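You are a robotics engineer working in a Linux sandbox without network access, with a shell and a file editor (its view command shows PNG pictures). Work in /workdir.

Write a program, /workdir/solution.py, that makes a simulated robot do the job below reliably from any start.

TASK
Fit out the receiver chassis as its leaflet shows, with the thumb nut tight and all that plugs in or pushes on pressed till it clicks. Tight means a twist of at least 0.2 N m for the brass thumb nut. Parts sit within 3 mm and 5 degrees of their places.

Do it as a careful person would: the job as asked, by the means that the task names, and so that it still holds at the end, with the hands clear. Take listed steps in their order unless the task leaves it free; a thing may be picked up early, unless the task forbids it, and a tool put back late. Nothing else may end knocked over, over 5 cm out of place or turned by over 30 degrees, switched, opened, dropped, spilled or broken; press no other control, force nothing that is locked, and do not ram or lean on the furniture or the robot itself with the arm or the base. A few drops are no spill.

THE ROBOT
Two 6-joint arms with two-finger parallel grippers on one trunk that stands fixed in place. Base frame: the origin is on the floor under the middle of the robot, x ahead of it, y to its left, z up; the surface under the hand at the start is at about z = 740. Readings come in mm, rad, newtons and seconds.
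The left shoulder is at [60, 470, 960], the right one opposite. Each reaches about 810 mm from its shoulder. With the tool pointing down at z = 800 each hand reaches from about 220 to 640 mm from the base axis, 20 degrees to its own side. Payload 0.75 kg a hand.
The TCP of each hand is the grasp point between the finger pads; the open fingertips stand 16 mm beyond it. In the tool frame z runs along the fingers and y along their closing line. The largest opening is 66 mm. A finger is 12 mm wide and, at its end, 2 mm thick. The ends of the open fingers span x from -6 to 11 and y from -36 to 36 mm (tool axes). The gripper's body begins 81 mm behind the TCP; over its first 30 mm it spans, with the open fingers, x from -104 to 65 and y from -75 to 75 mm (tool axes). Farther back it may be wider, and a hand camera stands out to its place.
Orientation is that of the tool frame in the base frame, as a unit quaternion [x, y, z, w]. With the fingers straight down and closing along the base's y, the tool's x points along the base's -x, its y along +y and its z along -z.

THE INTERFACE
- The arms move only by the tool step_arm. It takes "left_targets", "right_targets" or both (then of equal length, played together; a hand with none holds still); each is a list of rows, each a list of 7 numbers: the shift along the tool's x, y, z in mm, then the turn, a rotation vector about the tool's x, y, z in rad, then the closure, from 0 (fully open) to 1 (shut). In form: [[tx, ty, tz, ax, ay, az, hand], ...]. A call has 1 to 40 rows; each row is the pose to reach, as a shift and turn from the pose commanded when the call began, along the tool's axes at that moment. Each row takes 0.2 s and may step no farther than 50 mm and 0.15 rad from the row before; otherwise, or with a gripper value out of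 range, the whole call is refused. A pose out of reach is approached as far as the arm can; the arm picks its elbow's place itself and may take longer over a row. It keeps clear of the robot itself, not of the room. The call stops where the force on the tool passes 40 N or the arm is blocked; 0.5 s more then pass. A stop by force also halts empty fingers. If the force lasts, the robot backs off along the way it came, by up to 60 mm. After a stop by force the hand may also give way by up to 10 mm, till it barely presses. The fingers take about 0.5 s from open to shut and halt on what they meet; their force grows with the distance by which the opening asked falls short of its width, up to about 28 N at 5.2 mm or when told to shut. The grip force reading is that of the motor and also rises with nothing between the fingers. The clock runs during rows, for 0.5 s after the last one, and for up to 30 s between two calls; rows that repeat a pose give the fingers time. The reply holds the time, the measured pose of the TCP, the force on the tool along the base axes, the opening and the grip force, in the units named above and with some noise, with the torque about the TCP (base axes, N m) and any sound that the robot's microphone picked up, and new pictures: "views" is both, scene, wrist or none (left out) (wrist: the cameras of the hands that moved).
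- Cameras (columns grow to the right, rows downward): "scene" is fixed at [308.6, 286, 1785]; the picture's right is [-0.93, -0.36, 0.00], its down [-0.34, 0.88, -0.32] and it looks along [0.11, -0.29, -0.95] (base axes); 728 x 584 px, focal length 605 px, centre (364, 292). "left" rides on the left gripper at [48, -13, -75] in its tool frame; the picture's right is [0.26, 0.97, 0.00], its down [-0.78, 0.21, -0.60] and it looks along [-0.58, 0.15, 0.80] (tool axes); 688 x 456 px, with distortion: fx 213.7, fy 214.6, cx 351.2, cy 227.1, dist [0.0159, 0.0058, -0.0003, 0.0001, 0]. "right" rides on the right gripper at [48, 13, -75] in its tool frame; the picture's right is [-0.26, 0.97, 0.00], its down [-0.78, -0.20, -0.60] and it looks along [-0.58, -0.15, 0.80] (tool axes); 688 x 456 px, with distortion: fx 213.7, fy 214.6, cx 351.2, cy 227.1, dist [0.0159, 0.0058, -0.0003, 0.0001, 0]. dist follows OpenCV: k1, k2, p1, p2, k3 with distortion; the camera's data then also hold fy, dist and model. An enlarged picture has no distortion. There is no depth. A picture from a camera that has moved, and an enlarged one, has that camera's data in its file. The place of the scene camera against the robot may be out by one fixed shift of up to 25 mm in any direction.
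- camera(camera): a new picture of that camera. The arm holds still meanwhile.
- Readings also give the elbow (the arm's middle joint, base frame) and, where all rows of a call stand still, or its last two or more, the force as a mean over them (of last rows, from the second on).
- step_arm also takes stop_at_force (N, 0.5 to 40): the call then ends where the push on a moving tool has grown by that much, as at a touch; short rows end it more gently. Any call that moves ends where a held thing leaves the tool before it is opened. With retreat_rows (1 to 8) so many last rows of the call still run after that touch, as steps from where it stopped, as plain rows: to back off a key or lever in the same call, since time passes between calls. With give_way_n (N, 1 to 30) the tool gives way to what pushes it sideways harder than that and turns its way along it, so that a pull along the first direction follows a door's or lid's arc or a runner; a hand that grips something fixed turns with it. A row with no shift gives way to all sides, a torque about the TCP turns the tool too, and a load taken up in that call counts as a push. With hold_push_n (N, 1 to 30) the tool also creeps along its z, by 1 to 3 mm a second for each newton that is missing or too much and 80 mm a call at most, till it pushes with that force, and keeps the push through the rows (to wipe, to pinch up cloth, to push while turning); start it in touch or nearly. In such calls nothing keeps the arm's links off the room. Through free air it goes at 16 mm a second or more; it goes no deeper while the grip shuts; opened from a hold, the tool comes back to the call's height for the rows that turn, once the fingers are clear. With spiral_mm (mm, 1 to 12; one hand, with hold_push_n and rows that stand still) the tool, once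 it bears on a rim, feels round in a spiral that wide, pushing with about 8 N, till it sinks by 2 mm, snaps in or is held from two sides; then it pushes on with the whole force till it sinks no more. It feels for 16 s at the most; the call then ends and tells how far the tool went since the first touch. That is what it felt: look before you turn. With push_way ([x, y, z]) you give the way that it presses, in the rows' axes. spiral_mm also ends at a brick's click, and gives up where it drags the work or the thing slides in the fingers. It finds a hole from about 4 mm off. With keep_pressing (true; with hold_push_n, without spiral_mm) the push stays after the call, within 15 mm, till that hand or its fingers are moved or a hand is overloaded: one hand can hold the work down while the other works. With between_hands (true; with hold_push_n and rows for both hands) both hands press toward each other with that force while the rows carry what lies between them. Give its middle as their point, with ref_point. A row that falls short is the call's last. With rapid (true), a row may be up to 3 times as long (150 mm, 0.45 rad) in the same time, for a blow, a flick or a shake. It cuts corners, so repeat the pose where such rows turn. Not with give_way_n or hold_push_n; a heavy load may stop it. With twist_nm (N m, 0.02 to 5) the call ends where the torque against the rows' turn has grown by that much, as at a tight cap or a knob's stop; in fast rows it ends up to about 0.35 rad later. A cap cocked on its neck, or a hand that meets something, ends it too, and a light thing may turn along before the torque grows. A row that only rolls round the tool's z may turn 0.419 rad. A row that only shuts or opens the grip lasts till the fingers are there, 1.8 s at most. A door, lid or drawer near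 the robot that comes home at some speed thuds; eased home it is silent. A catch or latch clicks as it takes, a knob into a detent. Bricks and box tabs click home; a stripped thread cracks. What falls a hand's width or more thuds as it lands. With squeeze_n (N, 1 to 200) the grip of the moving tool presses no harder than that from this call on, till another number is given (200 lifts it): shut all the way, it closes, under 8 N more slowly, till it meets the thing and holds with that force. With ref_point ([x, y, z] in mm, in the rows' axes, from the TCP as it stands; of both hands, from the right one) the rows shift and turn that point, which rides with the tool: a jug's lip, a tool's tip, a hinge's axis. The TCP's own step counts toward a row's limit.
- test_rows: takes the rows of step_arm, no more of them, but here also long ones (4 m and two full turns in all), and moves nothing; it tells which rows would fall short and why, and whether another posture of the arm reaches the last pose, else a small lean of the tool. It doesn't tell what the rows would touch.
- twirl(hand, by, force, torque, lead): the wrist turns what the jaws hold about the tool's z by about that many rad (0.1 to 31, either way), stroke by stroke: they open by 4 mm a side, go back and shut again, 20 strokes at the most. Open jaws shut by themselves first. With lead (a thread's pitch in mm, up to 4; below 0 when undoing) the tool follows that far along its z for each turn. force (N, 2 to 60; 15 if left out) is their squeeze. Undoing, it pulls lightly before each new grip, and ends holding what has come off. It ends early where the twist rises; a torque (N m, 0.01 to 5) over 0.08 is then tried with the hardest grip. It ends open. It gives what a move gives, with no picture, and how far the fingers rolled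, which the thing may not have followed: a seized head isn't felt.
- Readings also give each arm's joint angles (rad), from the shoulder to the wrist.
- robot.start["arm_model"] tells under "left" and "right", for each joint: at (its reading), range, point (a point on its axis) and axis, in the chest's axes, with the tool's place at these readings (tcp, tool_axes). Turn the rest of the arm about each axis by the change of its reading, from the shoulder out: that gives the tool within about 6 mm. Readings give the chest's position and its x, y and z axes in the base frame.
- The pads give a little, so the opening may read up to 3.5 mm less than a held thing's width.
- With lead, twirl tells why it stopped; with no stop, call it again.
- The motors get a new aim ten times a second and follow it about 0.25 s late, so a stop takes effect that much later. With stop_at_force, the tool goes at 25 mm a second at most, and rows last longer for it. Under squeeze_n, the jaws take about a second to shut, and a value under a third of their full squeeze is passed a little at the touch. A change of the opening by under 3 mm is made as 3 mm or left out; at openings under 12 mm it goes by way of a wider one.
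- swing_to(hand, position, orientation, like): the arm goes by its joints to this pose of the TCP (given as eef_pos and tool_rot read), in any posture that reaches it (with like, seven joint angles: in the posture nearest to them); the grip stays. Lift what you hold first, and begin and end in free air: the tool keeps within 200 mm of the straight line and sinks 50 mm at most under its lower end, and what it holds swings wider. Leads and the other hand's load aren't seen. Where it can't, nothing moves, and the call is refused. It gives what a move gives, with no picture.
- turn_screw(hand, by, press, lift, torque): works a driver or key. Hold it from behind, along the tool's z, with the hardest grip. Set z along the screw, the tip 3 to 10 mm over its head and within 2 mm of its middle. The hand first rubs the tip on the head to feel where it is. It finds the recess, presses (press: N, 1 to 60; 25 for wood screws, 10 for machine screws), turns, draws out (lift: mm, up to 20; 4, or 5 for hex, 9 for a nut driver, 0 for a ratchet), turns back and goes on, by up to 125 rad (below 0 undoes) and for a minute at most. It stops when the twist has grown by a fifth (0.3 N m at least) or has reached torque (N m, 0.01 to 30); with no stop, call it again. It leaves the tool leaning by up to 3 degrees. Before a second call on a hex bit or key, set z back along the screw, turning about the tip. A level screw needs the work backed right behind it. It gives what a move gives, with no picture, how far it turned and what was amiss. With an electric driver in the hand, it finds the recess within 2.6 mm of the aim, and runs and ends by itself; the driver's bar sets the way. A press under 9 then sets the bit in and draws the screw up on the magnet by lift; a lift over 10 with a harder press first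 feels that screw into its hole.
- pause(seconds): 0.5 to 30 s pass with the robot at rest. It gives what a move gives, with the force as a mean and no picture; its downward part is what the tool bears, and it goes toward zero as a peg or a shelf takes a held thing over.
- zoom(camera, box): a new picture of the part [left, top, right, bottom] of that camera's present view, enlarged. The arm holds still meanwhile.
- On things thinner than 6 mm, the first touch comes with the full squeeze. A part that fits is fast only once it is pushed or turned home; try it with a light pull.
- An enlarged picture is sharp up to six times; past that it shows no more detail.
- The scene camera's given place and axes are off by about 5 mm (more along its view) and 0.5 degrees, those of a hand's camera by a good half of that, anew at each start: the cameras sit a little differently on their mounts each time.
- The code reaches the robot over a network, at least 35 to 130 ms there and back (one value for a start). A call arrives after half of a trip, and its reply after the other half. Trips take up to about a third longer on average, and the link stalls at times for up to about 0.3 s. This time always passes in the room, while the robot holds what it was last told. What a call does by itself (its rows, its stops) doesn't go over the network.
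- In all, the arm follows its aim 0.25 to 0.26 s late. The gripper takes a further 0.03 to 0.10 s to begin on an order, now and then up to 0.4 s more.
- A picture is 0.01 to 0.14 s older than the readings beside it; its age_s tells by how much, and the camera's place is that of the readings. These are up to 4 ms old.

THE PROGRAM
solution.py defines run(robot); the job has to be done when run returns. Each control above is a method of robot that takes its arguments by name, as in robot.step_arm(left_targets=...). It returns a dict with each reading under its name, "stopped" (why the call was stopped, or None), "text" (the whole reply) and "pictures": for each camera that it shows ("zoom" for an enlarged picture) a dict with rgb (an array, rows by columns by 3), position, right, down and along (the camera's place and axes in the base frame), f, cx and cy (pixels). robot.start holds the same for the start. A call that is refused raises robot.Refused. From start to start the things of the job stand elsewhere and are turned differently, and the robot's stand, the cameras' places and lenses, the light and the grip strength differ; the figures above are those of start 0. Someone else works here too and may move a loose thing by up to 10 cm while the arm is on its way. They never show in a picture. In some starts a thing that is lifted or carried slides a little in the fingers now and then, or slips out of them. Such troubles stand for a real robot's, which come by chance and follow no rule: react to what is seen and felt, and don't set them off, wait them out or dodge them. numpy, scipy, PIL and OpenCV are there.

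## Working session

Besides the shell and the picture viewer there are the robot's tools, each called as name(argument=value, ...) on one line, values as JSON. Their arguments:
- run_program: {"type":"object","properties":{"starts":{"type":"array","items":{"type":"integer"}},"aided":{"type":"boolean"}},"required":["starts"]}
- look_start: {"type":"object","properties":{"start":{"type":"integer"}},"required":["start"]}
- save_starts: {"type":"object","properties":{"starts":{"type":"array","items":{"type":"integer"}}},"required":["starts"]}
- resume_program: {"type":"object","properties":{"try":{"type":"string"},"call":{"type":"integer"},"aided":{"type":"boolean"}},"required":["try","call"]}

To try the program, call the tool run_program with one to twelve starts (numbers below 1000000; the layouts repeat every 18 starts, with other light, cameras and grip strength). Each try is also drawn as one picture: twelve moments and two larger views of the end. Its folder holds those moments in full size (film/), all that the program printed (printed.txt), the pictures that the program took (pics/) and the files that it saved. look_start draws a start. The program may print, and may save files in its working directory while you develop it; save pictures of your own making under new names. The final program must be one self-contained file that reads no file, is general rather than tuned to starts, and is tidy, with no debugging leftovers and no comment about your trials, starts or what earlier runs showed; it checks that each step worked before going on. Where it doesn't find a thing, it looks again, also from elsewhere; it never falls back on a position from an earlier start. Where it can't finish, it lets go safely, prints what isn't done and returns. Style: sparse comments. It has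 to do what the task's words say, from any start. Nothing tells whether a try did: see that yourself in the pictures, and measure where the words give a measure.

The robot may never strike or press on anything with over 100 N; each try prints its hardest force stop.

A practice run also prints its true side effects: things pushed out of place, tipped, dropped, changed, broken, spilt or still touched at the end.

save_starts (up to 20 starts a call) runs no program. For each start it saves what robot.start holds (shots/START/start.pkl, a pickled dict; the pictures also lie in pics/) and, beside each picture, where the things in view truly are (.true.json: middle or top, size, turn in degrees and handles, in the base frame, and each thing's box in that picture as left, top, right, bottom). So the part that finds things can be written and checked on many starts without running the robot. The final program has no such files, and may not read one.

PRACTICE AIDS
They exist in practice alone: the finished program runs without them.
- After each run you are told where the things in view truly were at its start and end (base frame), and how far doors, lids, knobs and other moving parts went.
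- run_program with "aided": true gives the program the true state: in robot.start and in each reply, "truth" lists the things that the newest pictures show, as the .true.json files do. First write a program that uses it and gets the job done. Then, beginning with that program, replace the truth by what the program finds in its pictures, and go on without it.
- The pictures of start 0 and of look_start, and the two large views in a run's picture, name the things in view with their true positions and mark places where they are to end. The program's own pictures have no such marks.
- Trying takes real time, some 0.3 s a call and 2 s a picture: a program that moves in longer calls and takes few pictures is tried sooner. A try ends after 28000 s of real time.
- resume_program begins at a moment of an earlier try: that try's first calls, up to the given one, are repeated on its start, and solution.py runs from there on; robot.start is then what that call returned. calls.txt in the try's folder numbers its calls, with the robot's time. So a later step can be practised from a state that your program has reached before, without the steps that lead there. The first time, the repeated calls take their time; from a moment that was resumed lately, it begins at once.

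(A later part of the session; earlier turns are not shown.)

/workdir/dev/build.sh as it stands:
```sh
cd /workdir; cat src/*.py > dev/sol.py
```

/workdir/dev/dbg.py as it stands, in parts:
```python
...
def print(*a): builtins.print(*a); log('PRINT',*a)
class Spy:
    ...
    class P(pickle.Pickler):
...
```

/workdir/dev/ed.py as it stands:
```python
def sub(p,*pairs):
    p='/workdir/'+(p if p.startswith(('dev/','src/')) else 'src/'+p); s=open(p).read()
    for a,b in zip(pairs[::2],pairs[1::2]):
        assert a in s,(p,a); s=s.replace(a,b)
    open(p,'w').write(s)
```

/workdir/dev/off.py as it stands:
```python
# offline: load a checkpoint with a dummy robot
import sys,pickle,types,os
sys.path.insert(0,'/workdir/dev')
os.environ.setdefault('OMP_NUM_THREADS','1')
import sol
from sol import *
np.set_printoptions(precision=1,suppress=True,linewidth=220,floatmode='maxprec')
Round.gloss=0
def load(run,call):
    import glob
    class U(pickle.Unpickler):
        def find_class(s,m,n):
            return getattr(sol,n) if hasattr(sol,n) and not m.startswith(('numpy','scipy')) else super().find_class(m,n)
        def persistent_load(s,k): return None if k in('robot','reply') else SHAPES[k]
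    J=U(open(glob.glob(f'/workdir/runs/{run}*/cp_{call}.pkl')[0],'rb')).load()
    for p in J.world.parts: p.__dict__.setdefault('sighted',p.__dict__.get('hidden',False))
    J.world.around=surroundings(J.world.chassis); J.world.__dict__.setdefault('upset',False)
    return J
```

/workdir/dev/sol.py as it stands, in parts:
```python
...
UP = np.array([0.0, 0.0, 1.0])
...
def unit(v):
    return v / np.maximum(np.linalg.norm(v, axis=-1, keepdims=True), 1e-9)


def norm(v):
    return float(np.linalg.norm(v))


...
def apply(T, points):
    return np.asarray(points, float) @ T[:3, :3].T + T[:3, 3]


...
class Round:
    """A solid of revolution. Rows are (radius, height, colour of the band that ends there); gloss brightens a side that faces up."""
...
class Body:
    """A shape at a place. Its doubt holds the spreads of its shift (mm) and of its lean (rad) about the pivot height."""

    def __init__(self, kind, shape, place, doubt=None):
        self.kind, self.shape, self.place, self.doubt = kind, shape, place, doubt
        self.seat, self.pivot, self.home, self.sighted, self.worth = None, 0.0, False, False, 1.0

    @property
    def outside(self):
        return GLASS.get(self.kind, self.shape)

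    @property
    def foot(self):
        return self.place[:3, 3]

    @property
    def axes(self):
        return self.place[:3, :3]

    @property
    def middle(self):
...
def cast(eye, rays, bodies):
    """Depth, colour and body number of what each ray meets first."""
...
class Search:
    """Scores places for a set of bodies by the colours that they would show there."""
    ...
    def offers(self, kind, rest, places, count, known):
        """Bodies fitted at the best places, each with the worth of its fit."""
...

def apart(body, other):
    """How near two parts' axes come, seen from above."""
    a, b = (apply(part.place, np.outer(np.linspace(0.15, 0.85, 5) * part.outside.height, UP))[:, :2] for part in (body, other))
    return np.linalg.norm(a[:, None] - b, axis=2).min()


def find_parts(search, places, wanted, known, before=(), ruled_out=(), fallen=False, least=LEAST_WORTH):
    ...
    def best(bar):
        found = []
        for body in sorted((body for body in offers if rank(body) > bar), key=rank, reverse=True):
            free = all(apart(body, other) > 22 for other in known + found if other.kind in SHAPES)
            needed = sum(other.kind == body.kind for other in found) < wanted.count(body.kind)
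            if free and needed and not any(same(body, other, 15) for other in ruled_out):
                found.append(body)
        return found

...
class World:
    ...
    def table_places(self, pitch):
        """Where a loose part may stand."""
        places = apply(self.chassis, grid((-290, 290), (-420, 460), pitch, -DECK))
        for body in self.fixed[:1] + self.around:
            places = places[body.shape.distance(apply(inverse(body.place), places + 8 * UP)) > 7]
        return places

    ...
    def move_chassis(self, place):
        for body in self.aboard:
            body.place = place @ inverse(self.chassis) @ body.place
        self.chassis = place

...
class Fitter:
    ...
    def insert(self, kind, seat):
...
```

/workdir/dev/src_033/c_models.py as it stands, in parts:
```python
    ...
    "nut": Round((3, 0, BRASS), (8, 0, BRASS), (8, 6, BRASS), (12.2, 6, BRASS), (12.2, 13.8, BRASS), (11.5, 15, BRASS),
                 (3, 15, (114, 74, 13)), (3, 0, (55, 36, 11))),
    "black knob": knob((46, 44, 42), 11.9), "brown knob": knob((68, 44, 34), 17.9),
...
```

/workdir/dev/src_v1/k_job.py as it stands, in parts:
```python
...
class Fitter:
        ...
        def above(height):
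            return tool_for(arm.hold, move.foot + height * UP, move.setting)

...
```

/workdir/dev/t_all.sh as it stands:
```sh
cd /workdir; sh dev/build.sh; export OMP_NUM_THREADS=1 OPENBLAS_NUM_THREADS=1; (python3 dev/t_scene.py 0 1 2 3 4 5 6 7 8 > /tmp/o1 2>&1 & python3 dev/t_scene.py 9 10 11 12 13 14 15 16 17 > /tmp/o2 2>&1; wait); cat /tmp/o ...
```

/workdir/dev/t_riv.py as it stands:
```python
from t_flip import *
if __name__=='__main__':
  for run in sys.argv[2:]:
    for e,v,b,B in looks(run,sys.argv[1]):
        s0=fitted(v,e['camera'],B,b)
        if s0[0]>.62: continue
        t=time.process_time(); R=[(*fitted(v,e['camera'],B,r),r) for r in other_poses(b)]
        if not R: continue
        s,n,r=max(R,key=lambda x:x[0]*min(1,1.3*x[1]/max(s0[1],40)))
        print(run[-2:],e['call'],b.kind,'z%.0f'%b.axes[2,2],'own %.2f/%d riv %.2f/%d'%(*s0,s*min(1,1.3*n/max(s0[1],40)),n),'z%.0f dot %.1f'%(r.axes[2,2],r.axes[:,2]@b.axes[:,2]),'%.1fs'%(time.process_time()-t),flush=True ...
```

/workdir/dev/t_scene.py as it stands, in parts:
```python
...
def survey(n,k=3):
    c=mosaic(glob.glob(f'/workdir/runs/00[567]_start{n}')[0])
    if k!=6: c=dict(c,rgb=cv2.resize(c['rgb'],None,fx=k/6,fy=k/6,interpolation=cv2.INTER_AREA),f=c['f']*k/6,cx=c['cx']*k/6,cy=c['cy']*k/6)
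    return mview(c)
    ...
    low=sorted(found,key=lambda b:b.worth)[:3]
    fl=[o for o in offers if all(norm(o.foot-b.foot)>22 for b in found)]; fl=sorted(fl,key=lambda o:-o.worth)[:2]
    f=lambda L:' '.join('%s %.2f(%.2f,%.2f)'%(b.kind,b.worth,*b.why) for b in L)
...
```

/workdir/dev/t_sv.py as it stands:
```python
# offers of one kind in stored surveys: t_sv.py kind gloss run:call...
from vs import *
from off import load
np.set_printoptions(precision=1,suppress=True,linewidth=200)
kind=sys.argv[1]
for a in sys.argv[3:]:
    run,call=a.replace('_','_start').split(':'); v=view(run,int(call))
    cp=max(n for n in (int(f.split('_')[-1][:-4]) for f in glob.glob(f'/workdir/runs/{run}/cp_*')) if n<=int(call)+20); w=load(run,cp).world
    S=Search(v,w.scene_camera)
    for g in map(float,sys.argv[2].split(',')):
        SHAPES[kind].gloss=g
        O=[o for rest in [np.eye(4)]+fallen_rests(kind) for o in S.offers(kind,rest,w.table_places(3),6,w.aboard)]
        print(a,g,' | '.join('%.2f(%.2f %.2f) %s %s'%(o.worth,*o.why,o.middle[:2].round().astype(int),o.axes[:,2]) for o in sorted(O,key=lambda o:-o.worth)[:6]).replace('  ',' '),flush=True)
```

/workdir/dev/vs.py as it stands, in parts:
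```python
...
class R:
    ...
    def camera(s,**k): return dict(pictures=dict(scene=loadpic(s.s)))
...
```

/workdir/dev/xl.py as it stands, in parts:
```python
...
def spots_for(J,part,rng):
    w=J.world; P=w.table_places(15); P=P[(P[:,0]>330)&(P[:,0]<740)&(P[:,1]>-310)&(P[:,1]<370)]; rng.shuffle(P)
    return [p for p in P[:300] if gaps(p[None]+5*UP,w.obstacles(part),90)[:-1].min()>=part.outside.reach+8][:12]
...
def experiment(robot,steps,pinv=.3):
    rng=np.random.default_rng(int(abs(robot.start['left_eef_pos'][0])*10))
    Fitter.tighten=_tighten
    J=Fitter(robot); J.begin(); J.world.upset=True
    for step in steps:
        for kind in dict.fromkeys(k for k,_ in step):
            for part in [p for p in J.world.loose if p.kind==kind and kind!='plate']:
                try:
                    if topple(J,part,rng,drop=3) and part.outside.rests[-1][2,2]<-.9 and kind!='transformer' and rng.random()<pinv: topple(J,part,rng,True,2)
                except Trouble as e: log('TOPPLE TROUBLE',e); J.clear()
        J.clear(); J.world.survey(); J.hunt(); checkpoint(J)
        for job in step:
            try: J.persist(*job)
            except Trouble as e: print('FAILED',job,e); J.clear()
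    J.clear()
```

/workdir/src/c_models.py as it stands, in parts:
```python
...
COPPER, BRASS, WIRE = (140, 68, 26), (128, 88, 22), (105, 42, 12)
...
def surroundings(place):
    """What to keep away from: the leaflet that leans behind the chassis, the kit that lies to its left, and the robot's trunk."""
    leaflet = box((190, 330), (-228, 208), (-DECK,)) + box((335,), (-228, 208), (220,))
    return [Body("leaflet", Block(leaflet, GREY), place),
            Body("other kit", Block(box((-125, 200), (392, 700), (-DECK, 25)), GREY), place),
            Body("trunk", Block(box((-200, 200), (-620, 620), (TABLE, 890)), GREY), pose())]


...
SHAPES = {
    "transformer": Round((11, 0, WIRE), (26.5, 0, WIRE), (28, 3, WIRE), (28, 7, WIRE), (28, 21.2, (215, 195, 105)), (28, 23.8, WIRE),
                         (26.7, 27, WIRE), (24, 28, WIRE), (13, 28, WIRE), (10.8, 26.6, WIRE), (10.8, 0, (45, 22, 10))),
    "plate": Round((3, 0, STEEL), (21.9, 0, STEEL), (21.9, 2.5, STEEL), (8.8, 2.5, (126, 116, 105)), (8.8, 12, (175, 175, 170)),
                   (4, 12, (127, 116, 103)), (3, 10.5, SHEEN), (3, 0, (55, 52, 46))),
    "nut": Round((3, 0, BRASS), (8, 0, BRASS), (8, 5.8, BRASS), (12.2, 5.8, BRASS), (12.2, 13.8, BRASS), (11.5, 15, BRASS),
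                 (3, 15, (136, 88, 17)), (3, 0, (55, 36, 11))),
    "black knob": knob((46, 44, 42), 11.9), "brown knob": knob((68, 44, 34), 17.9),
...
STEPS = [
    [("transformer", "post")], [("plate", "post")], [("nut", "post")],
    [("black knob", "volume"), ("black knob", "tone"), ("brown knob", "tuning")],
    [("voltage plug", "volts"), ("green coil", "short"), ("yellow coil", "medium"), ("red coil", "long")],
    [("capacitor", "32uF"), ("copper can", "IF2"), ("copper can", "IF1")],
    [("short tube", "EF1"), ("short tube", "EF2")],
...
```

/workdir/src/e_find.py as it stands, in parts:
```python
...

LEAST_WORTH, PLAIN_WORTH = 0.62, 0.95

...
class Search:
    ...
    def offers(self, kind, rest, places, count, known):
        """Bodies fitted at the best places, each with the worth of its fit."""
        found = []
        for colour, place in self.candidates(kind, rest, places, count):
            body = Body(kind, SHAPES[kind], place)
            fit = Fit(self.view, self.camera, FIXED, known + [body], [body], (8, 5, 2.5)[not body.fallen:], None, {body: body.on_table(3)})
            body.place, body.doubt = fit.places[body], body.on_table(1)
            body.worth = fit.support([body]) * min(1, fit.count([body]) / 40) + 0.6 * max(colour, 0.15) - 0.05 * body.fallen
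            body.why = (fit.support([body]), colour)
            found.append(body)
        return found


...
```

```bash
cd /workdir/dev; export OMP_NUM_THREADS=1; (python3 t_sv.py screen .6 035_3:1080 035_1:1108 035_4:1190 > /tmp/a1 2>&1 & python3 t_sv.py screen .6  035_4:1298 035_2:1319 035_1:980 > /tmp/a2 2>&1; wait); cat /tmp/a1 /tmp/a2; sh t_all.sh | cut -c1-210
```

```text
035_3:1080 0.6 0.71(0.64 0.20) [354  2] [-1. 0. -0.] | 0.58(0.40 0.39) [798 238] [-1. -0.2 -0. ] | 0.55(0.39 0.35) [829 244] [-1. -0.2 -0. ] | 0.54(0.37 0.37) [837 237] [-0.9 -0.4 -0. ] | 0.48(0.34 0.33) [792 237] [ 1.  0.2 -0. ] | 0.48(0.44 -0.33) [ 576 -236] [ 0. -0. -1.]
035_1:1108 0.6 0.73(0.58 0.34) [ 554 -287] [ 0.7 -0.7 -0. ] | 0.62(0.54 0.22) [ 553 -286] [-0.7 0.7 0. ] | 0.50(0.41 -0.14) [360  8] [ 0. -0. 1.] | 0.36(0.32 0.08) [ 672 -357] [ 1. -0. -0.] | 0.35(0.23 0.29) [701 298] [ 0. -0. -1.] | 0.34(0.22 0.28) [ 621 -156] [-0. 0. -1.]
035_4:1190 0.6 0.74(0.69 0.16) [ 519 -306] [ 0. 1. -0.] | 0.72(0.68 0.12) [ 359 -303] [ 0. 1. -0.] | 0.46(0.42 0.12) [ 519 -305] [ 0. -1. -0.] | 0.39(0.27 0.28) [658 330] [-0. -0. -1.] | 0.39(0.35 0.09) [ 690 -363] [-1. 0. -0.] | 0.37(0.33 -0.04) [ 720 -114] [ 0.6 0.8 -0. ]
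035_4:1298 0.6 0.72(0.68 0.13) [ 359 -303] [ 0. 1. -0.] | 0.49(0.40 -0.24) [359  7] [0. 0. 1.] | 0.38(0.34 0.09) [ 689 -363] [-1. 0. -0.] | 0.36(0.32 -0.03) [ 720 -114] [ 0.7 0.8 -0. ] | 0.35(0.28 0.21) [658 329] [-0. -0. -1.] | 0.34(0.30 0.08) [ 690 -363] [ 1. -0. -0.]
035_2:1319 0.6 0.74(0.64 0.25) [ 468 -238] [-1. -0. -0.] | 0.57(0.42 0.33) [824 268] [-0.8 -0.6 -0. ] | 0.55(0.51 -0.02) [353  6] [-0. 0. -1.] | 0.51(0.37 0.32) [815 255] [-0.7 -0.8 -0. ] | 0.44(0.36 0.22) [831 249] [-1. 0. -0.] | 0.39(0.18 0.34) [440 374] [0. 0. 1.]
035_1:980 0.6 0.79(0.71 0.22) [ 521 -210] [-1. -0.1 -0. ] | 0.73(0.58 0.34) [ 554 -287] [ 0.7 -0.7 -0. ] | 0.62(0.54 0.22) [ 553 -286] [-0.7 0.7 0. ] | 0.35(0.22 0.29) [701 298] [ 0. 0. -1.] | 0.34(0.22 0.28) [ 621 -157] [ 0. 0. -1.] | 0.32(0.26 0.19) [ 657 -357] [ 1. -0. -0.]
0 [552.  18.] 0.0 20 err 0.5 0.8 t 16 plate 0.76(0.67,0.14) transformer 0.81(0.62,0.32) screen 0.82(0.51,0.52) | false nut 0.71(0.56,0.24) plate 0.55(0.32,0.39)
1 [540.  27.] 0.0 20 err 0.5 1.0 t 14 screen 0.68(0.58,0.18) transformer 0.84(0.64,0.33) nut 0.84(0.48,0.60) | false nut 0.62(0.47,0.24) brown knob 0.54(0.36,0.31)
2 [546.  32.] 0.5 20 err 0.4 0.8 t 14 screen 0.71(0.46,0.41) screen 0.91(0.55,0.59) green coil 0.96(0.65,0.52) | false plate 0.54(0.23,0.52) black knob 0.47(0.38,0.04)
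3 [554.  21.] 0.0 20 err 0.4 0.6 t 13 screen 0.84(0.54,0.50) transformer 0.84(0.63,0.36) short tube 0.90(0.72,0.30) | false plate 0.56(0.27,0.49) black knob 0.55(0.45,0.16)
4 [538.  24.] -0.5 20 err 0.6 0.9 t 15 screen 0.88(0.58,0.50) nut 0.90(0.55,0.58) transformer 0.91(0.67,0.40) | false nut 0.70(0.59,0.18) brown knob 0.55(0.38,0.29)
5 [549.  24.] -0.5 20 err 0.4 0.8 t 14 screen 0.86(0.56,0.49) screen 0.93(0.62,0.52) transformer 1.00(0.73,0.45) | false black knob 0.65(0.56,0.10) brown knob 0.53(0.39,0.22)
6 [549.  26.] 0.5 20 err 0.5 1.1 t 15 plate 0.74(0.65,0.14) nut 0.82(0.47,0.59) transformer 0.84(0.67,0.27) | false nut 0.70(0.56,0.22) plate 0.56(0.41,0.25)
7 [542.  28.] 0.5 20 err 0.5 0.8 t 15 transformer 0.76(0.55,0.34) plate 0.78(0.69,-0.03) nut 0.86(0.47,0.66) | false nut 0.71(0.57,0.23) plate 0.57(0.28,0.49)
  MISS brass thumb nut [516.0, 118.0, 747.0] None
8 [543. -51.] 0.0 19 err 0.5 0.9 t 16 tall tube 0.68(0.59,0.14) screen 0.68(0.42,0.43) screen 0.74(0.45,0.49) | false nut 0.44(0.35,0.12) red coil 0.41(0.30,0.18)
9 [542.  28.] 0.0 20 err 0.5 1.0 t 15 plate 0.79(0.70,-0.19) nut 0.86(0.46,0.66) transformer 0.87(0.67,0.33) | false nut 0.72(0.57,0.24) plate 0.56(0.26,0.50)
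10 [548.  18.] 0.0 20 err 0.5 1.3 t 13 nut 0.84(0.52,0.54) screen 0.88(0.55,0.55) transformer 0.88(0.68,0.35) | false plate 0.62(0.32,0.50) black knob 0.58(0.48,0.17)
11 [550.   8.] 0.0 20 err 0.5 0.8 t 14 transformer 0.80(0.62,0.31) nut 0.81(0.51,0.51) screen 0.82(0.50,0.52) | false nut 0.71(0.56,0.24) black knob 0.49(0.40,0.15)
12 [554.  28.] -0.5 20 err 0.4 0.8 t 15 screen 0.74(0.44,0.50) screen 0.82(0.60,0.37) red tube 0.97(0.72,0.42) | false black knob 0.50(0.41,0.15) plate 0.48(0.22,0.43)
13 [556.  16.] 0.5 20 err 0.5 1.1 t 15 screen 0.66(0.30,0.59) screen 0.67(0.38,0.48) yellow coil 0.81(0.55,0.43) | false plate 0.60(0.34,0.44) brown knob 0.52(0.35,0.29)
14 [556.  21.] 0.0 20 err 0.5 1.0 t 15 nut 0.77(0.48,0.49) screen 0.86(0.57,0.48) transformer 0.86(0.66,0.33) | false nut 0.70(0.57,0.21) plate 0.53(0.26,0.44)
15 [538.  27.] -0.5 20 err 0.4 0.9 t 16 screen 0.80(0.56,0.40) screen 0.84(0.59,0.41) transformer 0.86(0.68,0.30) | false nut 0.62(0.53,0.16) black knob 0.60(0.51,0.07)
16 [540.  16.] -0.5 20 err 0.5 0.9 t 15 nut 0.83(0.49,0.58) transformer 0.84(0.66,0.31) yellow tube 0.88(0.61,0.44) | false nut 0.77(0.62,0.24) black knob 0.56(0.47,0.13)
17 [549.  39.] -0.5 20 err 0.4 0.7 t 16 transformer 0.75(0.57,0.29) nut 0.85(0.48,0.61) screen 0.87(0.49,0.62) | false black knob 0.58(0.49,0.13) plate 0.39(0.15,0.39)
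```

```bash
cd /workdir/dev; cat > t_nut2.py <<'E'
from t_scene import *
def model(rb=8,zr=6,R=12.2,zc=13.8,rt=11.5,h=15,rh=3,side=BRASS,top=(114,74,13),hole=(55,36,11)):
    return Round((rh,0,BRASS),(rb,0,BRASS),(rb,zr,side),(R,zr,side),(R,zc,side),(rt,h,side),(rh,h,top),(rh,0,hole))
for n in map(int,sys.argv[1:]):
    v=survey(n); cam,ch,found=pickle.load(open(f'scene{n}.pkl','rb')); W=World(None); W.move_chassis(ch); W.around=surroundings(ch); S=Search(v,cam); out=''
    for k in ({},dict(zr=5.8,top=(136,88,17)),dict(zr=5.8,top=(136,88,17),hole=(35,24,10))):
        SHAPES['nut']=model(**k)
        O=[o for o in sorted(S.offers('nut',np.eye(4),W.table_places(3),6,W.fixed),key=lambda o:-o.worth) if all(norm(o.foot-f)>22 for kk,f in found if kk!='nut')]
        out+=' || '+' '.join('%.2f %s'%(o.worth,o.foot[:2].round().astype(int)) for o in O[:2])
    print(n,out,flush=True)
E
export OMP_NUM_THREADS=1; (python3 t_nut2.py 0 1 4 6 7 > /tmp/a1 2>&1 & python3 t_nut2.py 9 11 14 16 15 > /tmp/a2 2>&1; wait); cat /tmp/a1 /tmp/a2
```

```text
0  || 0.87 [415 124] 0.63 [ 599 -308] || 0.88 [415 124] 0.71 [ 598 -308] || 0.85 [415 124] 0.71 [ 598 -308]
1  || 0.91 [465 228] 0.57 [ 664 -218] || 0.84 [465 228] 0.62 [ 588 -265] || 0.82 [465 228] 0.61 [ 588 -265]
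4  || 0.93 [397 173] 0.66 [ 582 -273] || 0.90 [397 173] 0.70 [ 581 -274] || 0.88 [397 173] 0.70 [ 581 -274]
6  || 0.89 [459 250] 0.65 [ 594 -292] || 0.82 [459 250] 0.70 [ 594 -292] || 0.80 [459 250] 0.70 [ 594 -292]
7  || 0.92 [504 250] 0.66 [ 595 -271] || 0.86 [504 250] 0.71 [ 594 -271] || 0.84 [504 250] 0.71 [ 594 -271]
9  || 0.89 [438 233] 0.65 [ 608 -299] || 0.86 [438 233] 0.72 [ 608 -299] || 0.84 [438 233] 0.72 [ 608 -299]
11  || 0.88 [524 220] 0.68 [ 606 -296] || 0.81 [524 220] 0.71 [ 606 -297] || 0.80 [524 220] 0.71 [ 606 -297]
14  || 0.79 [524 217] 0.70 [ 622 -319] || 0.77 [524 217] 0.70 [ 622 -319] || 0.76 [524 217] 0.70 [ 622 -319]
16  || 0.85 [420 205] 0.72 [ 594 -328] || 0.83 [419 205] 0.77 [ 594 -328] || 0.82 [419 205] 0.77 [ 594 -328]
15  || 0.98 [459 239] 0.50 [ 580 -285] || 0.88 [459 239] 0.62 [ 580 -285] || 0.87 [459 239] 0.62 [ 580 -285]
```

```bash
cd /workdir; python3 - <<'E'
import sys; sys.path.insert(0,'dev')
from ed import sub
sub('c_models.py','(136, 88, 17)','(114, 74, 13)')
sub('e_find.py','''def apart(body, other):
    """How near two parts' axes come, seen from above."""
    a, b = (apply(part.place, np.outer(np.linspace(0.15, 0.85, 5) * part.outside.height, UP))[:, :2] for part in (body, other))
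    return np.linalg.norm(a[:, None] - b, axis=2).min()
''','''def fits_among(body, others, eye):
    """Whether the body keeps clear of the others, and isn't wholly behind them."""
    ways = body.spine - eye
    shows = cast(eye, unit(ways), others)[0] > np.linalg.norm(ways, axis=1)
    return shows.any() and all(np.linalg.norm(body.spine[:, None, :2] - other.spine[:, :2], axis=2).min() > 22 for other in others)
''','''            free = all(apart(body, other) > 22 for other in known + found if other.kind in SHAPES)
''','''            free = fits_among(body, [other for other in known + found if other.kind in SHAPES], search.camera[:3, 3])
''')
sub('b_shapes.py','''    @property
    def top(self):''','''    @property
    def spine(self):
        return apply(self.place, np.outer(np.linspace(0.1, 0.9, 5) * self.outside.height, UP))

    @property
    def top(self):''')
sub('dev/t_scene.py',"fl=[o for o in offers if all(norm(o.foot-b.foot)>22 for b in found)]","fl=[o for o in offers if fits_among(o,found,W.scene_camera[:3,3])]")
E
cat src/*.py > dev/sol.py; sh dev/t_all.sh | cut -c1-210
```

```text
0 [552.  18.] 0.0 20 err 0.5 0.8 t 14 plate 0.76(0.67,0.14) transformer 0.81(0.62,0.32) screen 0.82(0.51,0.52) | false plate 0.38(0.13,0.41) yellow tube 0.28(0.16,0.19)
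1 [540.  27.] 0.0 20 err 0.5 1.0 t 15 screen 0.68(0.58,0.18) transformer 0.84(0.64,0.33) screen 0.86(0.52,0.57) | false plate 0.39(0.20,0.40) transformer 0.28(0.19,0.07)
2 [546.  32.] 0.5 20 err 0.4 0.8 t 16 screen 0.71(0.46,0.41) screen 0.91(0.55,0.59) green coil 0.96(0.65,0.52) | false screen 0.41(0.18,0.38) tall tube 0.37(0.27,0.17)
3 [554.  21.] 0.0 20 err 0.4 0.6 t 16 screen 0.84(0.54,0.50) transformer 0.84(0.63,0.36) short tube 0.90(0.72,0.30) | false screen 0.31(0.16,0.25) transformer 0.25(0.16,0.08)
4 [538.  24.] -0.5 20 err 0.6 0.9 t 16 screen 0.88(0.58,0.50) transformer 0.91(0.67,0.40) yellow tube 0.93(0.60,0.55) | false screen 0.23(0.14,0.16) transformer 0.20(0.11,0.07)
5 [549.  24.] -0.5 20 err 0.4 0.8 t 14 screen 0.86(0.56,0.49) screen 0.93(0.62,0.52) transformer 1.00(0.73,0.45) | false plate 0.32(0.20,0.35) screen 0.32(0.17,0.24)
6 [549.  26.] 0.5 20 err 0.5 1.1 t 14 plate 0.74(0.65,0.14) transformer 0.84(0.67,0.27) screen 0.89(0.53,0.59) | false transformer 0.23(0.14,0.08) transformer 0.23(0.14,0.05)
7 [542.  28.] 0.5 20 err 0.5 0.8 t 15 transformer 0.76(0.55,0.34) plate 0.78(0.69,-0.03) nut 0.92(0.50,0.70) | false plate 0.40(0.17,0.39) screen 0.24(0.15,0.16)
  MISS brass thumb nut [516.0, 118.0, 747.0] None
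8 [543. -51.] 0.0 19 err 0.5 0.9 t 16 tall tube 0.68(0.59,0.14) screen 0.68(0.42,0.43) screen 0.74(0.45,0.49) | false nut 0.50(0.29,0.35) capacitor 0.38(0.29,0.01)
9 [542.  28.] 0.0 20 err 0.5 1.0 t 14 plate 0.79(0.70,-0.19) transformer 0.87(0.67,0.33) screen 0.88(0.57,0.51) | false screen 0.25(0.16,0.13) screen 0.25(0.14,0.18)
10 [548.  18.] 0.0 20 err 0.5 1.3 t 15 screen 0.88(0.55,0.55) transformer 0.88(0.68,0.35) nut 0.90(0.56,0.57) | false short tube 0.34(0.15,0.32) transformer 0.24(0.15,0.07)
11 [550.   8.] 0.0 20 err 0.5 0.8 t 16 transformer 0.80(0.62,0.31) screen 0.82(0.50,0.52) nut 0.88(0.55,0.55) | false plate 0.39(0.16,0.41) transformer 0.24(0.15,0.07)
12 [554.  28.] -0.5 20 err 0.4 0.8 t 17 screen 0.74(0.44,0.50) screen 0.82(0.60,0.37) red tube 0.97(0.72,0.42) | false capacitor 0.42(0.33,0.05) plate 0.35(0.14,0.39)
13 [556.  16.] 0.5 20 err 0.5 1.1 t 15 screen 0.66(0.30,0.59) screen 0.67(0.38,0.48) yellow coil 0.81(0.55,0.43) | false copper can 0.39(0.22,0.28) yellow tube 0.34(0.21,0.21)
14 [556.  21.] 0.0 20 err 0.5 1.0 t 15 nut 0.76(0.45,0.52) screen 0.86(0.57,0.48) transformer 0.86(0.66,0.33) | false plate 0.42(0.26,0.40) screen 0.24(0.14,0.18)
15 [538.  27.] -0.5 20 err 0.4 0.9 t 14 screen 0.80(0.56,0.40) screen 0.84(0.59,0.41) transformer 0.86(0.68,0.30) | false plate 0.36(0.23,0.35) screen 0.25(0.14,0.17)
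16 [540.  16.] -0.5 20 err 0.5 0.9 t 15 transformer 0.84(0.66,0.31) nut 0.84(0.49,0.58) yellow tube 0.88(0.61,0.44) | false plate 0.40(0.15,0.42) transformer 0.27(0.18,0.09)
17 [549.  39.] -0.5 20 err 0.4 0.7 t 15 transformer 0.75(0.57,0.29) screen 0.87(0.49,0.62) nut 0.87(0.47,0.66) | false plate 0.39(0.15,0.39) screen 0.26(0.08,0.30)
```

```bash
cd /workdir; python3 - <<'E'
import sys; sys.path.insert(0,'dev')
from ed import sub
sub('e_find.py','LEAST_WORTH, PLAIN_WORTH = 0.62, 0.95','LEAST_WORTH, PLAIN_WORTH = 0.6, 0.95','0.05 * body.fallen','0.06 * body.fallen')
sub('dev/xl.py',"kind!='plate'","kind not in('plate','transformer')","(P[:,1]>-310)","(P[:,1]>-290)")
E
cp dev/xl.py dev/l1.py; cat >> dev/l1.py <<'E'

def main(robot): experiment(robot,[STEPS[0],STEPS[1],STEPS[2],STEPS[3][:2],STEPS[7],STEPS[8][:1]],.35)
E
sh dev/x.sh l1
```

```text
(no output)
```

run_program(starts=[5,6,7,8])

```text
start 5: the program ran to its end; ended at 2050 s after 854 calls; force stops 0; side effects: none; picture: runs/036_start5/film.png
truly, at the start (base frame, mm): ring transformer middle [329.0, 143.0, 754.0], turned -69.0 degrees; clamping plate middle [338.0, 225.0, 746.0], turned -107.0 degrees; brass thumb nut middle [541.0, 253.0, 747.0], turned -128.0 degrees; small black knob middle [476.0, -194.0, 749.0], turned -83.0 degrees; small black knob middle [336.0, -154.0, 749.0], turned -59.0 degrees; brown tuning knob middle [395.0, -292.0, 749.0], turned -67.0 degrees; cream voltage plug middle [478.0, 292.0, 758.0], turned -92.0 degrees; red coil middle [391.0, -184.0, 769.0], turned -51.0 degrees; yellow coil middle [586.0, -298.0, 769.0], turned -26.0 degrees; green coil middle [526.0, -277.0, 769.0], turned 1.0 degrees; copper coil can middle [578.0, -192.0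, 775.0], turned 58.0 degrees; copper coil can middle [567.0, 351.0, 775.0], turned 76.0 degrees; big blue capacitor middle [454.0, 237.0, 778.0], turned 112.0 degrees; short clear tube middle [689.0, 174.0, 778.0], turned 151.0 degrees; short clear tube middle [654.0, -277.0, 778.0], turned -151.0 degrees; silver screening can middle [690.0, -119.0, 781.0], turned -82.0 degrees
truly, at the end (base frame, mm): ring transformer middle [604.0, 135.0, 801.0], turned 15.0 degrees; clamping plate middle [604.0, 136.0, 821.0], turned -138.0 degrees; brass thumb nut middle [603.0, 135.0, 841.0], turned -137.0 degrees; small black knob middle [477.0, 1.0, 799.0], turned 89.0 degrees; small black knob middle [477.0, -51.0, 799.0], turned 108.0 degrees; brown tuning knob middle [395.0, -292.0, 749.0], turned -67.0 degrees; cream voltage plug middle [478.0, 292.0, 758.0], turned -92.0 degrees; red coil middle [391.0, -184.0, 769.0], turned -51.0 degrees; yellow coil middle [586.0, -298.0, 769.0], turned -26.0 degrees; green coil middle [526.0, -276.0, 769.0], turned 1.0 degrees; copper coil can middle [578.0, -192.0, 775.0], turned 58.0 degrees; copper coil can middle [567.0, 351.0, 775.0], turned 76.0 degrees; big blue capacitor middle [454.0, 237.0, 778.0], turned 112.0 degrees; short clear tube middle [689.0, 174.0, 778.0], turned 151.0 degrees; short clear tube middle [654.0, -277.0, 778.0], turned -151.0 degrees; silver screening can middle [543.0, -5.0, 828.0], turned 170.0 degrees
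transformer: the transformer isn't where it was
nut: the nut has slid in the fingers
black knob: the black knob isn't where it was
black knob: the black knob isn't where it was
black knob: the black knob isn't where it was
black knob: no hand gets at the fallen black knob
black knob: the black knob doesn't go into its seat
black knob: the black knob doesn't lie as it seemed to

start 6: the program ran to its end; ended at 2161 s after 652 calls; force stops 0; side effects: none; picture: runs/036_start6/film.png
truly, at the start (base frame, mm): ring transformer middle [359.0, 171.0, 754.0], turned -63.0 degrees; clamping plate middle [367.0, 261.0, 746.0], turned -82.0 degrees; brass thumb nut middle [455.0, 251.0, 747.0], turned -71.0 degrees; small black knob middle [342.0, -76.0, 749.0], turned -71.0 degrees; small black knob middle [410.0, -125.0, 749.0], turned -106.0 degrees; brown tuning knob middle [337.0, -212.0, 749.0], turned -106.0 degrees; cream voltage plug middle [513.0, 310.0, 758.0], turned -94.0 degrees; red coil middle [507.0, -194.0, 769.0], turned -46.0 degrees; yellow coil middle [572.0, -274.0, 769.0], turned -25.0 degrees; green coil middle [521.0, -283.0, 769.0], turned -2.0 degrees; copper coil can middle [572.0, -191.0, 775.0], turned 70.0 degrees; copper coil can middle [576.0, 311.0, 775.0], turned 92.0 degrees; big blue capacitor middle [573.0, 245.0, 778.0], turned 134.0 degrees; short clear tube middle [631.0, 262.0, 778.0], turned -169.0 degrees; short clear tube middle [636.0, -261.0, 778.0], turned -156.0 degrees; silver screening can middle [710.0, -192.0, 781.0], turned -90.0 degrees
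truly, at the end (base frame, mm): ring transformer middle [604.0, 135.0, 801.0], turned -1.0 degrees; clamping plate middle [603.0, 135.0, 821.0], turned -118.0 degrees; brass thumb nut middle [603.0, 135.0, 841.0], turned -73.0 degrees; small black knob middle [477.0, 1.0, 799.0], turned 135.0 degrees; small black knob middle [477.0, -51.0, 799.0], turned 127.0 degrees; brown tuning knob middle [337.0, -212.0, 749.0], turned -106.0 degrees; cream voltage plug middle [513.0, 310.0, 758.0], turned -94.0 degrees; red coil middle [507.0, -194.0, 769.0], turned -46.0 degrees; yellow coil middle [572.0, -274.0, 769.0], turned -25.0 degrees; green coil middle [521.0, -283.0, 769.0], turned -2.0 degrees; copper coil can middle [572.0, -191.0, 775.0], turned 70.0 degrees; copper coil can middle [576.0, 311.0, 775.0], turned 92.0 degrees; big blue capacitor middle [573.0, 245.0, 778.0], turned 134.0 degrees; short clear tube middle [631.0, 262.0, 778.0], turned -169.0 degrees; short clear tube middle [636.0, -261.0, 778.0], turned -156.0 degrees; silver screening can middle [419.0, -19.0, 760.0], turned -1.0 degrees
screen: no hand gets at the fallen screen
screen: no hand gets at the fallen screen
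screen: no hand gets at the fallen screen
screen: no hand gets at the fallen screen
screen: no hand gets at the fallen screen
screen: no hand gets at the fallen screen
screen: no hand gets at the fallen screen
FAILED ('screen', 'EF1') the screen can't be fitted

start 7: the program ran to its end; ended at 1500 s after 614 calls; force stops 6, the hardest at 44 N; side effects: none; picture: runs/036_start7/film.png
truly, at the start (base frame, mm): ring transformer middle [433.0, 241.0, 754.0], turned -100.0 degrees; clamping plate middle [345.0, 250.0, 746.0], turned -59.0 degrees; brass thumb nut middle [507.0, 247.0, 747.0], turned -116.0 degrees; small black knob middle [420.0, -183.0, 749.0], turned -128.0 degrees; small black knob middle [332.0, -133.0, 749.0], turned -125.0 degrees; brown tuning knob middle [352.0, -224.0, 749.0], turned -52.0 degrees; cream voltage plug middle [477.0, 318.0, 758.0], turned -111.0 degrees; red coil middle [391.0, -102.0, 769.0], turned -37.0 degrees; yellow coil middle [581.0, -256.0, 769.0], turned -17.0 degrees; green coil middle [507.0, -261.0, 769.0], turned 0.0 degrees; copper coil can middle [582.0, -192.0, 775.0], turned 63.0 degrees; copper coil can middle [586.0, 299.0, 775.0], turned 96.0 degrees; big blue capacitor middle [578.0, 238.0, 778.0], turned 132.0 degrees; short clear tube middle [643.0, 234.0, 778.0], turned 169.0 degrees; short clear tube middle [643.0, -262.0, 778.0], turned -152.0 degrees; silver screening can middle [696.0, -200.0, 781.0], turned -80.0 degrees
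truly, at the end (base frame, mm): ring transformer middle [604.0, 135.0, 801.0], turned -49.0 degrees; clamping plate middle [603.0, 135.0, 821.0], turned -11.0 degrees; brass thumb nut middle [507.0, 247.0, 747.0], turned -116.0 degrees; small black knob middle [477.0, 1.0, 799.0], turned -170.0 degrees; small black knob middle [477.0, -51.0, 799.0], turned 169.0 degrees; brown tuning knob middle [352.0, -224.0, 749.0], turned -52.0 degrees; cream voltage plug middle [477.0, 318.0, 758.0], turned -111.0 degrees; red coil middle [391.0, -102.0, 769.0], turned -37.0 degrees; yellow coil middle [581.0, -256.0, 769.0], turned -17.0 degrees; green coil middle [507.0, -261.0, 769.0], turned 0.0 degrees; copper coil can middle [582.0, -192.0, 775.0], turned 63.0 degrees; copper coil can middle [586.0, 299.0, 775.0], turned 96.0 degrees; big blue capacitor middle [578.0, 238.0, 778.0], turned 132.0 degrees; short clear tube middle [643.0, 234.0, 778.0], turned 169.0 degrees; short clear tube middle [643.0, -262.0, 778.0], turned -152.0 degrees; silver screening can middle [543.0, -5.0, 828.0], turned 118.0 degrees
nut: the nut doesn't lie as it seemed to
nut: the arm was stopped in row 6 (left hand): the force on the tool passed its limit at 41 N (the readings are from after the stop); the commanded pose is now the measured one
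nut: the arm was stopped in row 5 (left hand): the force on the tool passed its limit at 42 N (the readings are from after the stop); the commanded pose is now the measured one
nut: the arm was stopped in row 4 (left hand): the force on the tool passed its limit at 42 N (the readings are from after the stop); the commanded pose is now the measured one
nut: the arm was stopped in row 4 (left hand): the force on the tool passed its limit at 42 N (the readings are from after the stop); the commanded pose is now the measured one
nut: the arm was stopped in row 4 (left hand): the force on the tool passed its limit at 40 N (the readings are from after the stop); the commanded pose is now the measured one
nut: the arm was stopped in row 4 (left hand): the force on the tool passed its limit at 44 N (the readings are from after the stop); the commanded pose is now the measured one
FAILED ('nut', 'post') the nut can't be fitted

start 8: the program ran to its end; ended at 2281 s after 673 calls; force stops 0; side effects: none; picture: runs/036_start8/film.png
truly, at the start (base frame, mm): ring transformer middle [324.0, 50.0, 754.0], turned -111.0 degrees; clamping plate middle [381.0, 197.0, 746.0], turned -125.0 degrees; brass thumb nut middle [516.0, 118.0, 747.0], turned -107.0 degrees; small black knob middle [361.0, -192.0, 749.0], turned -94.0 degrees; small black knob middle [417.0, -333.0, 749.0], turned -53.0 degrees; brown tuning knob middle [318.0, -330.0, 749.0], turned -122.0 degrees; cream voltage plug middle [502.0, 211.0, 758.0], turned -105.0 degrees; red coil middle [508.0, -288.0, 769.0], turned -49.0 degrees; yellow coil middle [573.0, -379.0, 769.0], turned -23.0 degrees; green coil middle [484.0, -390.0, 769.0], turned -3.0 degrees; copper coil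 can middle [572.0, -294.0, 775.0], turned 61.0 degrees; copper coil can middle [580.0, 198.0, 775.0], turned 105.0 degrees; big blue capacitor middle [585.0, 137.0, 778.0], turned 135.0 degrees; short clear tube middle [703.0, 93.0, 778.0], turned -174.0 degrees; short clear tube middle [641.0, -364.0, 778.0], turned -133.0 degrees; silver screening can middle [694.0, -269.0, 781.0], turned -78.0 degrees
truly, at the end (base frame, mm): ring transformer middle [603.0, 35.0, 801.0], turned -42.0 degrees; clamping plate middle [603.0, 36.0, 821.0], turned -149.0 degrees; brass thumb nut middle [603.0, 36.0, 841.0], turned 99.0 degrees; small black knob middle [477.0, -151.0, 799.0], turned 34.0 degrees; small black knob middle [477.0, -99.0, 799.0], turned -97.0 degrees; brown tuning knob middle [318.0, -330.0, 749.0], turned -122.0 degrees; cream voltage plug middle [502.0, 211.0, 758.0], turned -105.0 degrees; red coil middle [508.0, -288.0, 769.0], turned -49.0 degrees; yellow coil middle [573.0, -379.0, 769.0], turned -23.0 degrees; green coil middle [484.0, -390.0, 769.0], turned -3.0 degrees; copper coil can middle [572.0, -294.0, 775.0], turned 61.0 degrees; copper coil can middle [580.0, 198.0, 775.0], turned 105.0 degrees; big blue capacitor middle [585.0, 137.0, 778.0], turned 135.0 degrees; short clear tube middle [703.0, 93.0, 778.0], turned -174.0 degrees; short clear tube middle [641.0, -364.0, 778.0], turned -133.0 degrees; silver screening can middle [543.0, -105.0, 828.0], turned -174.0 degrees
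nut: the nut isn't where it was
screen: the arm was stopped in row 8 (right hand): the held thing left the tool; the commanded pose is now the measured one
tall tube: the arm was stopped in row 4 (left hand): the held thing left the tool; the commanded pose is now the measured one
tall tube: the tall tube is nowhere to be seen
tall tube: the tall tube is nowhere to be seen
tall tube: the tall tube is nowhere to be seen
tall tube: the tall tube is nowhere to be seen
tall tube: the tall tube is nowhere to be seen
tall tube: the tall tube is nowhere to be seen
FAILED ('tall tube', 'EL3') the tall tube can't be fitted
```

```bash
cd /workdir; f() { grep -h "LAID\|NOTOPPLE\|TOPPLE TR\|SURVEY\|PRINT\|HUNT\|=====\|END\|thud" runs/$1/log.txt | sed 's/  */ /g; s/\[ /[/g; s/ \]/]/g' | awk -F'[][]' -v a=$2 -v b=$3 '$2>=a && $2<=b' | cut -c1-200; }; echo "## 7"; f 036_start7 60 150;  echo "## 6"; f 036_start6 330 480; echo "## 8"; f 036_start8 380 640
```

```text
## 7
[66] SURVEY [541.5 28.5] 0.009 missing [] weak []
[66] ===== plate post left t35 -40 +0 c24 [342.1 251.9 740.] [601.1 138.8 815.] 
[85] ===== nut None left t-45 +26 +398 c27 [503.5 250.2 740.] [345.8 152.1 755.2] axis [0. -0. 1.] -> [-0.7 -0.7 0.]
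[86] TOPPLE TROUBLE the nut isn't where it was
[99] SURVEY [541.5 28.5] 0.009 missing [] weak [('nut', 0.85, [504.0, 249.0, 751.0], [-0.7, 0.4, 0.6])]
[99] ===== nut None left t-45 +26 +124 c16 [509.7 246.2 746.5] [360. 180. 740.] axis [-0.7 0.4 0.6] -> [0. 0. 1.]
[101] PRINT nut: the nut doesn't lie as it seemed to
[113] SURVEY [541.5 28.5] 0.009 missing [] weak []
[113] ===== nut post left t30 -40 +0 c11 [503.1 250.4 740.] [601. 138.8 827.] 
[117] PRINT nut: the arm was stopped in row 6 (left hand): the force on the tool passed its limit at 41 N (the readings are from after the stop); the commanded pose is now the measured one
[129] SURVEY [541.5 28.5] 0.009 missing [] weak []
[129] ===== nut post left t30 -40 +0 c11 [503.5 249.7 740.] [601.1 138.8 827.] 
[134] PRINT nut: the arm was stopped in row 5 (left hand): the force on the tool passed its limit at 42 N (the readings are from after the stop); the commanded pose is now the measured one
[146] SURVEY [541.5 28.5] 0.008 missing [] weak []
[146] ===== nut post left t30 -40 +0 c11 [503.5 249.9 740.] [601.1 138.8 827.] 
## 6
[334] ===== screen None right t50 +334 -33 c5 [714.2 -282.1 740.] [410.7 -246.6 763.] axis [-0. 0. 1.] -> [-0.7 -0.7 -0.]
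[348] LAID screen [379.9 -273.1 759.7] [-0.7 -0.7 -0.]
[348] ===== screen None right t55 +327 -57 c5 [717.9 -190.4 740.] [379.5 20.4 763.] axis [-0. 0. 1.] -> [-0. -1. -0.]
[359] LAID screen [378.2 -20.6 759.3] [-0. -1. -0.]
[372] SURVEY [549.1 25.6] 0.008 missing ['screen'] weak [('screen', 0.83, [380.0, -273.0, 760.0], [-0.7, -0.7, -0.0])]
[381] HUNT 9 missing [] [('screen', np.float64(0.77), [423.0, 22.0])]
[381] PRINT screen: no hand gets at the fallen screen
[393] SURVEY [549.1 25.6] 0.008 missing ['screen'] weak [('screen', 0.82, [380.0, -273.0, 760.0], [-0.7, -0.7, -0.0])]
[402] HUNT 9 missing [] [('screen', np.float64(0.72), [423.0, 22.0])]
[402] PRINT screen: no hand gets at the fallen screen
[414] SURVEY [549.1 25.6] 0.008 missing ['screen'] weak [('screen', 0.82, [380.0, -273.0, 760.0], [-0.7, -0.7, -0.0])]
[423] HUNT 9 missing [] [('screen', np.float64(0.77), [423.0, 22.0])]
[423] PRINT screen: no hand gets at the fallen screen
[435] SURVEY [549.1 25.6] 0.008 missing ['screen'] weak [('screen', 0.83, [380.0, -273.0, 760.0], [-0.7, -0.7, -0.0])]
[444] HUNT 9 missing [] [('screen', np.float64(0.75), [423.0, 22.0])]
[444] PRINT screen: no hand gets at the fallen screen
[456] SURVEY [549.1 25.6] 0.008 missing ['screen'] weak [('screen', 0.82, [380.0, -273.0, 760.0], [-0.7, -0.7, -0.0])]
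[465] HUNT 9 missing [] [('screen', np.float64(0.73), [423.0, 22.0])]
[465] PRINT screen: no hand gets at the fallen screen
[477] SURVEY [549.1 25.6] 0.008 missing ['screen'] weak [('screen', 0.83, [380.0, -273.0, 760.0], [-0.7, -0.7, -0.0])]
## 8
[401] ===== screen None right t-55 -33 +216 c3 [367.2 -268.7 760.] [360. -180. 740.] axis [-0.7 0.7 -0.] -> [0. 0. 1.]
[407] PRINT screen: the arm was stopped in row 8 (right hand): the held thing left the tool; the commanded pose is now the measured one
[419] SURVEY [542.7 -50.8] 0.002 missing [] weak [('tall tube', 0.68, [709.0, 177.0, 792.0], [0.0, -0.0, 1.0]), ('screen', 0.65, [296.0, -237.0, 760.0], [-0.4, 0.9, -0.0])]
[419] ===== screen None right t60 -18 +56 c17 [313.3 -274.6 760.] [360. -180. 740.] axis [-0.4 0.9 -0.] -> [0. 0. 1.]
[434] ===== screen EF2 right t30 +40 +0 c1 [359.7 -179.8 740.] [543. -184.8 786.5] 
[469] ===== tall tube None left t60 +334 +41 c2 [708.7 176.6 740.] [335.5 233.9 756.5] axis [0. -0. 1.] -> [1. 0. 0.1]
[484] LAID tall tube [387.5 234.3 758.8] [1. 0. 0.1]
[496] SURVEY [542.7 -50.8] 0.002 missing [] weak [('tall tube', 0.97, [386.0, 222.0, 759.0], [1.0, -0.0, 0.1])]
[496] ===== tall tube None left t60 +42 +324 c4 [334.7 224.2 753.5] [360. 180. 740.] axis [1. -0. 0.1] -> [0. 0. 1.]
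[508] PRINT tall tube: the arm was stopped in row 4 (left hand): the held thing left the tool; the commanded pose is now the measured one
[521] SURVEY [542.7 -50.8] 0.002 missing ['tall tube'] weak []
[536] HUNT 15 missing ['tall tube'] []
[536] PRINT tall tube: the tall tube is nowhere to be seen
[548] SURVEY [542.7 -50.8] 0.002 missing ['tall tube'] weak []
[563] HUNT 15 missing ['tall tube'] []
[563] PRINT tall tube: the tall tube is nowhere to be seen
[575] SURVEY [542.7 -50.8] 0.002 missing ['tall tube'] weak []
[590] HUNT 15 missing ['tall tube'] []
[590] PRINT tall tube: the tall tube is nowhere to be seen
[602] SURVEY [542.7 -50.8] 0.002 missing ['tall tube'] weak []
[617] HUNT 15 missing ['tall tube'] []
[617] PRINT tall tube: the tall tube is nowhere to be seen
[629] SURVEY [542.7 -50.8] 0.002 missing ['tall tube'] weak []
```

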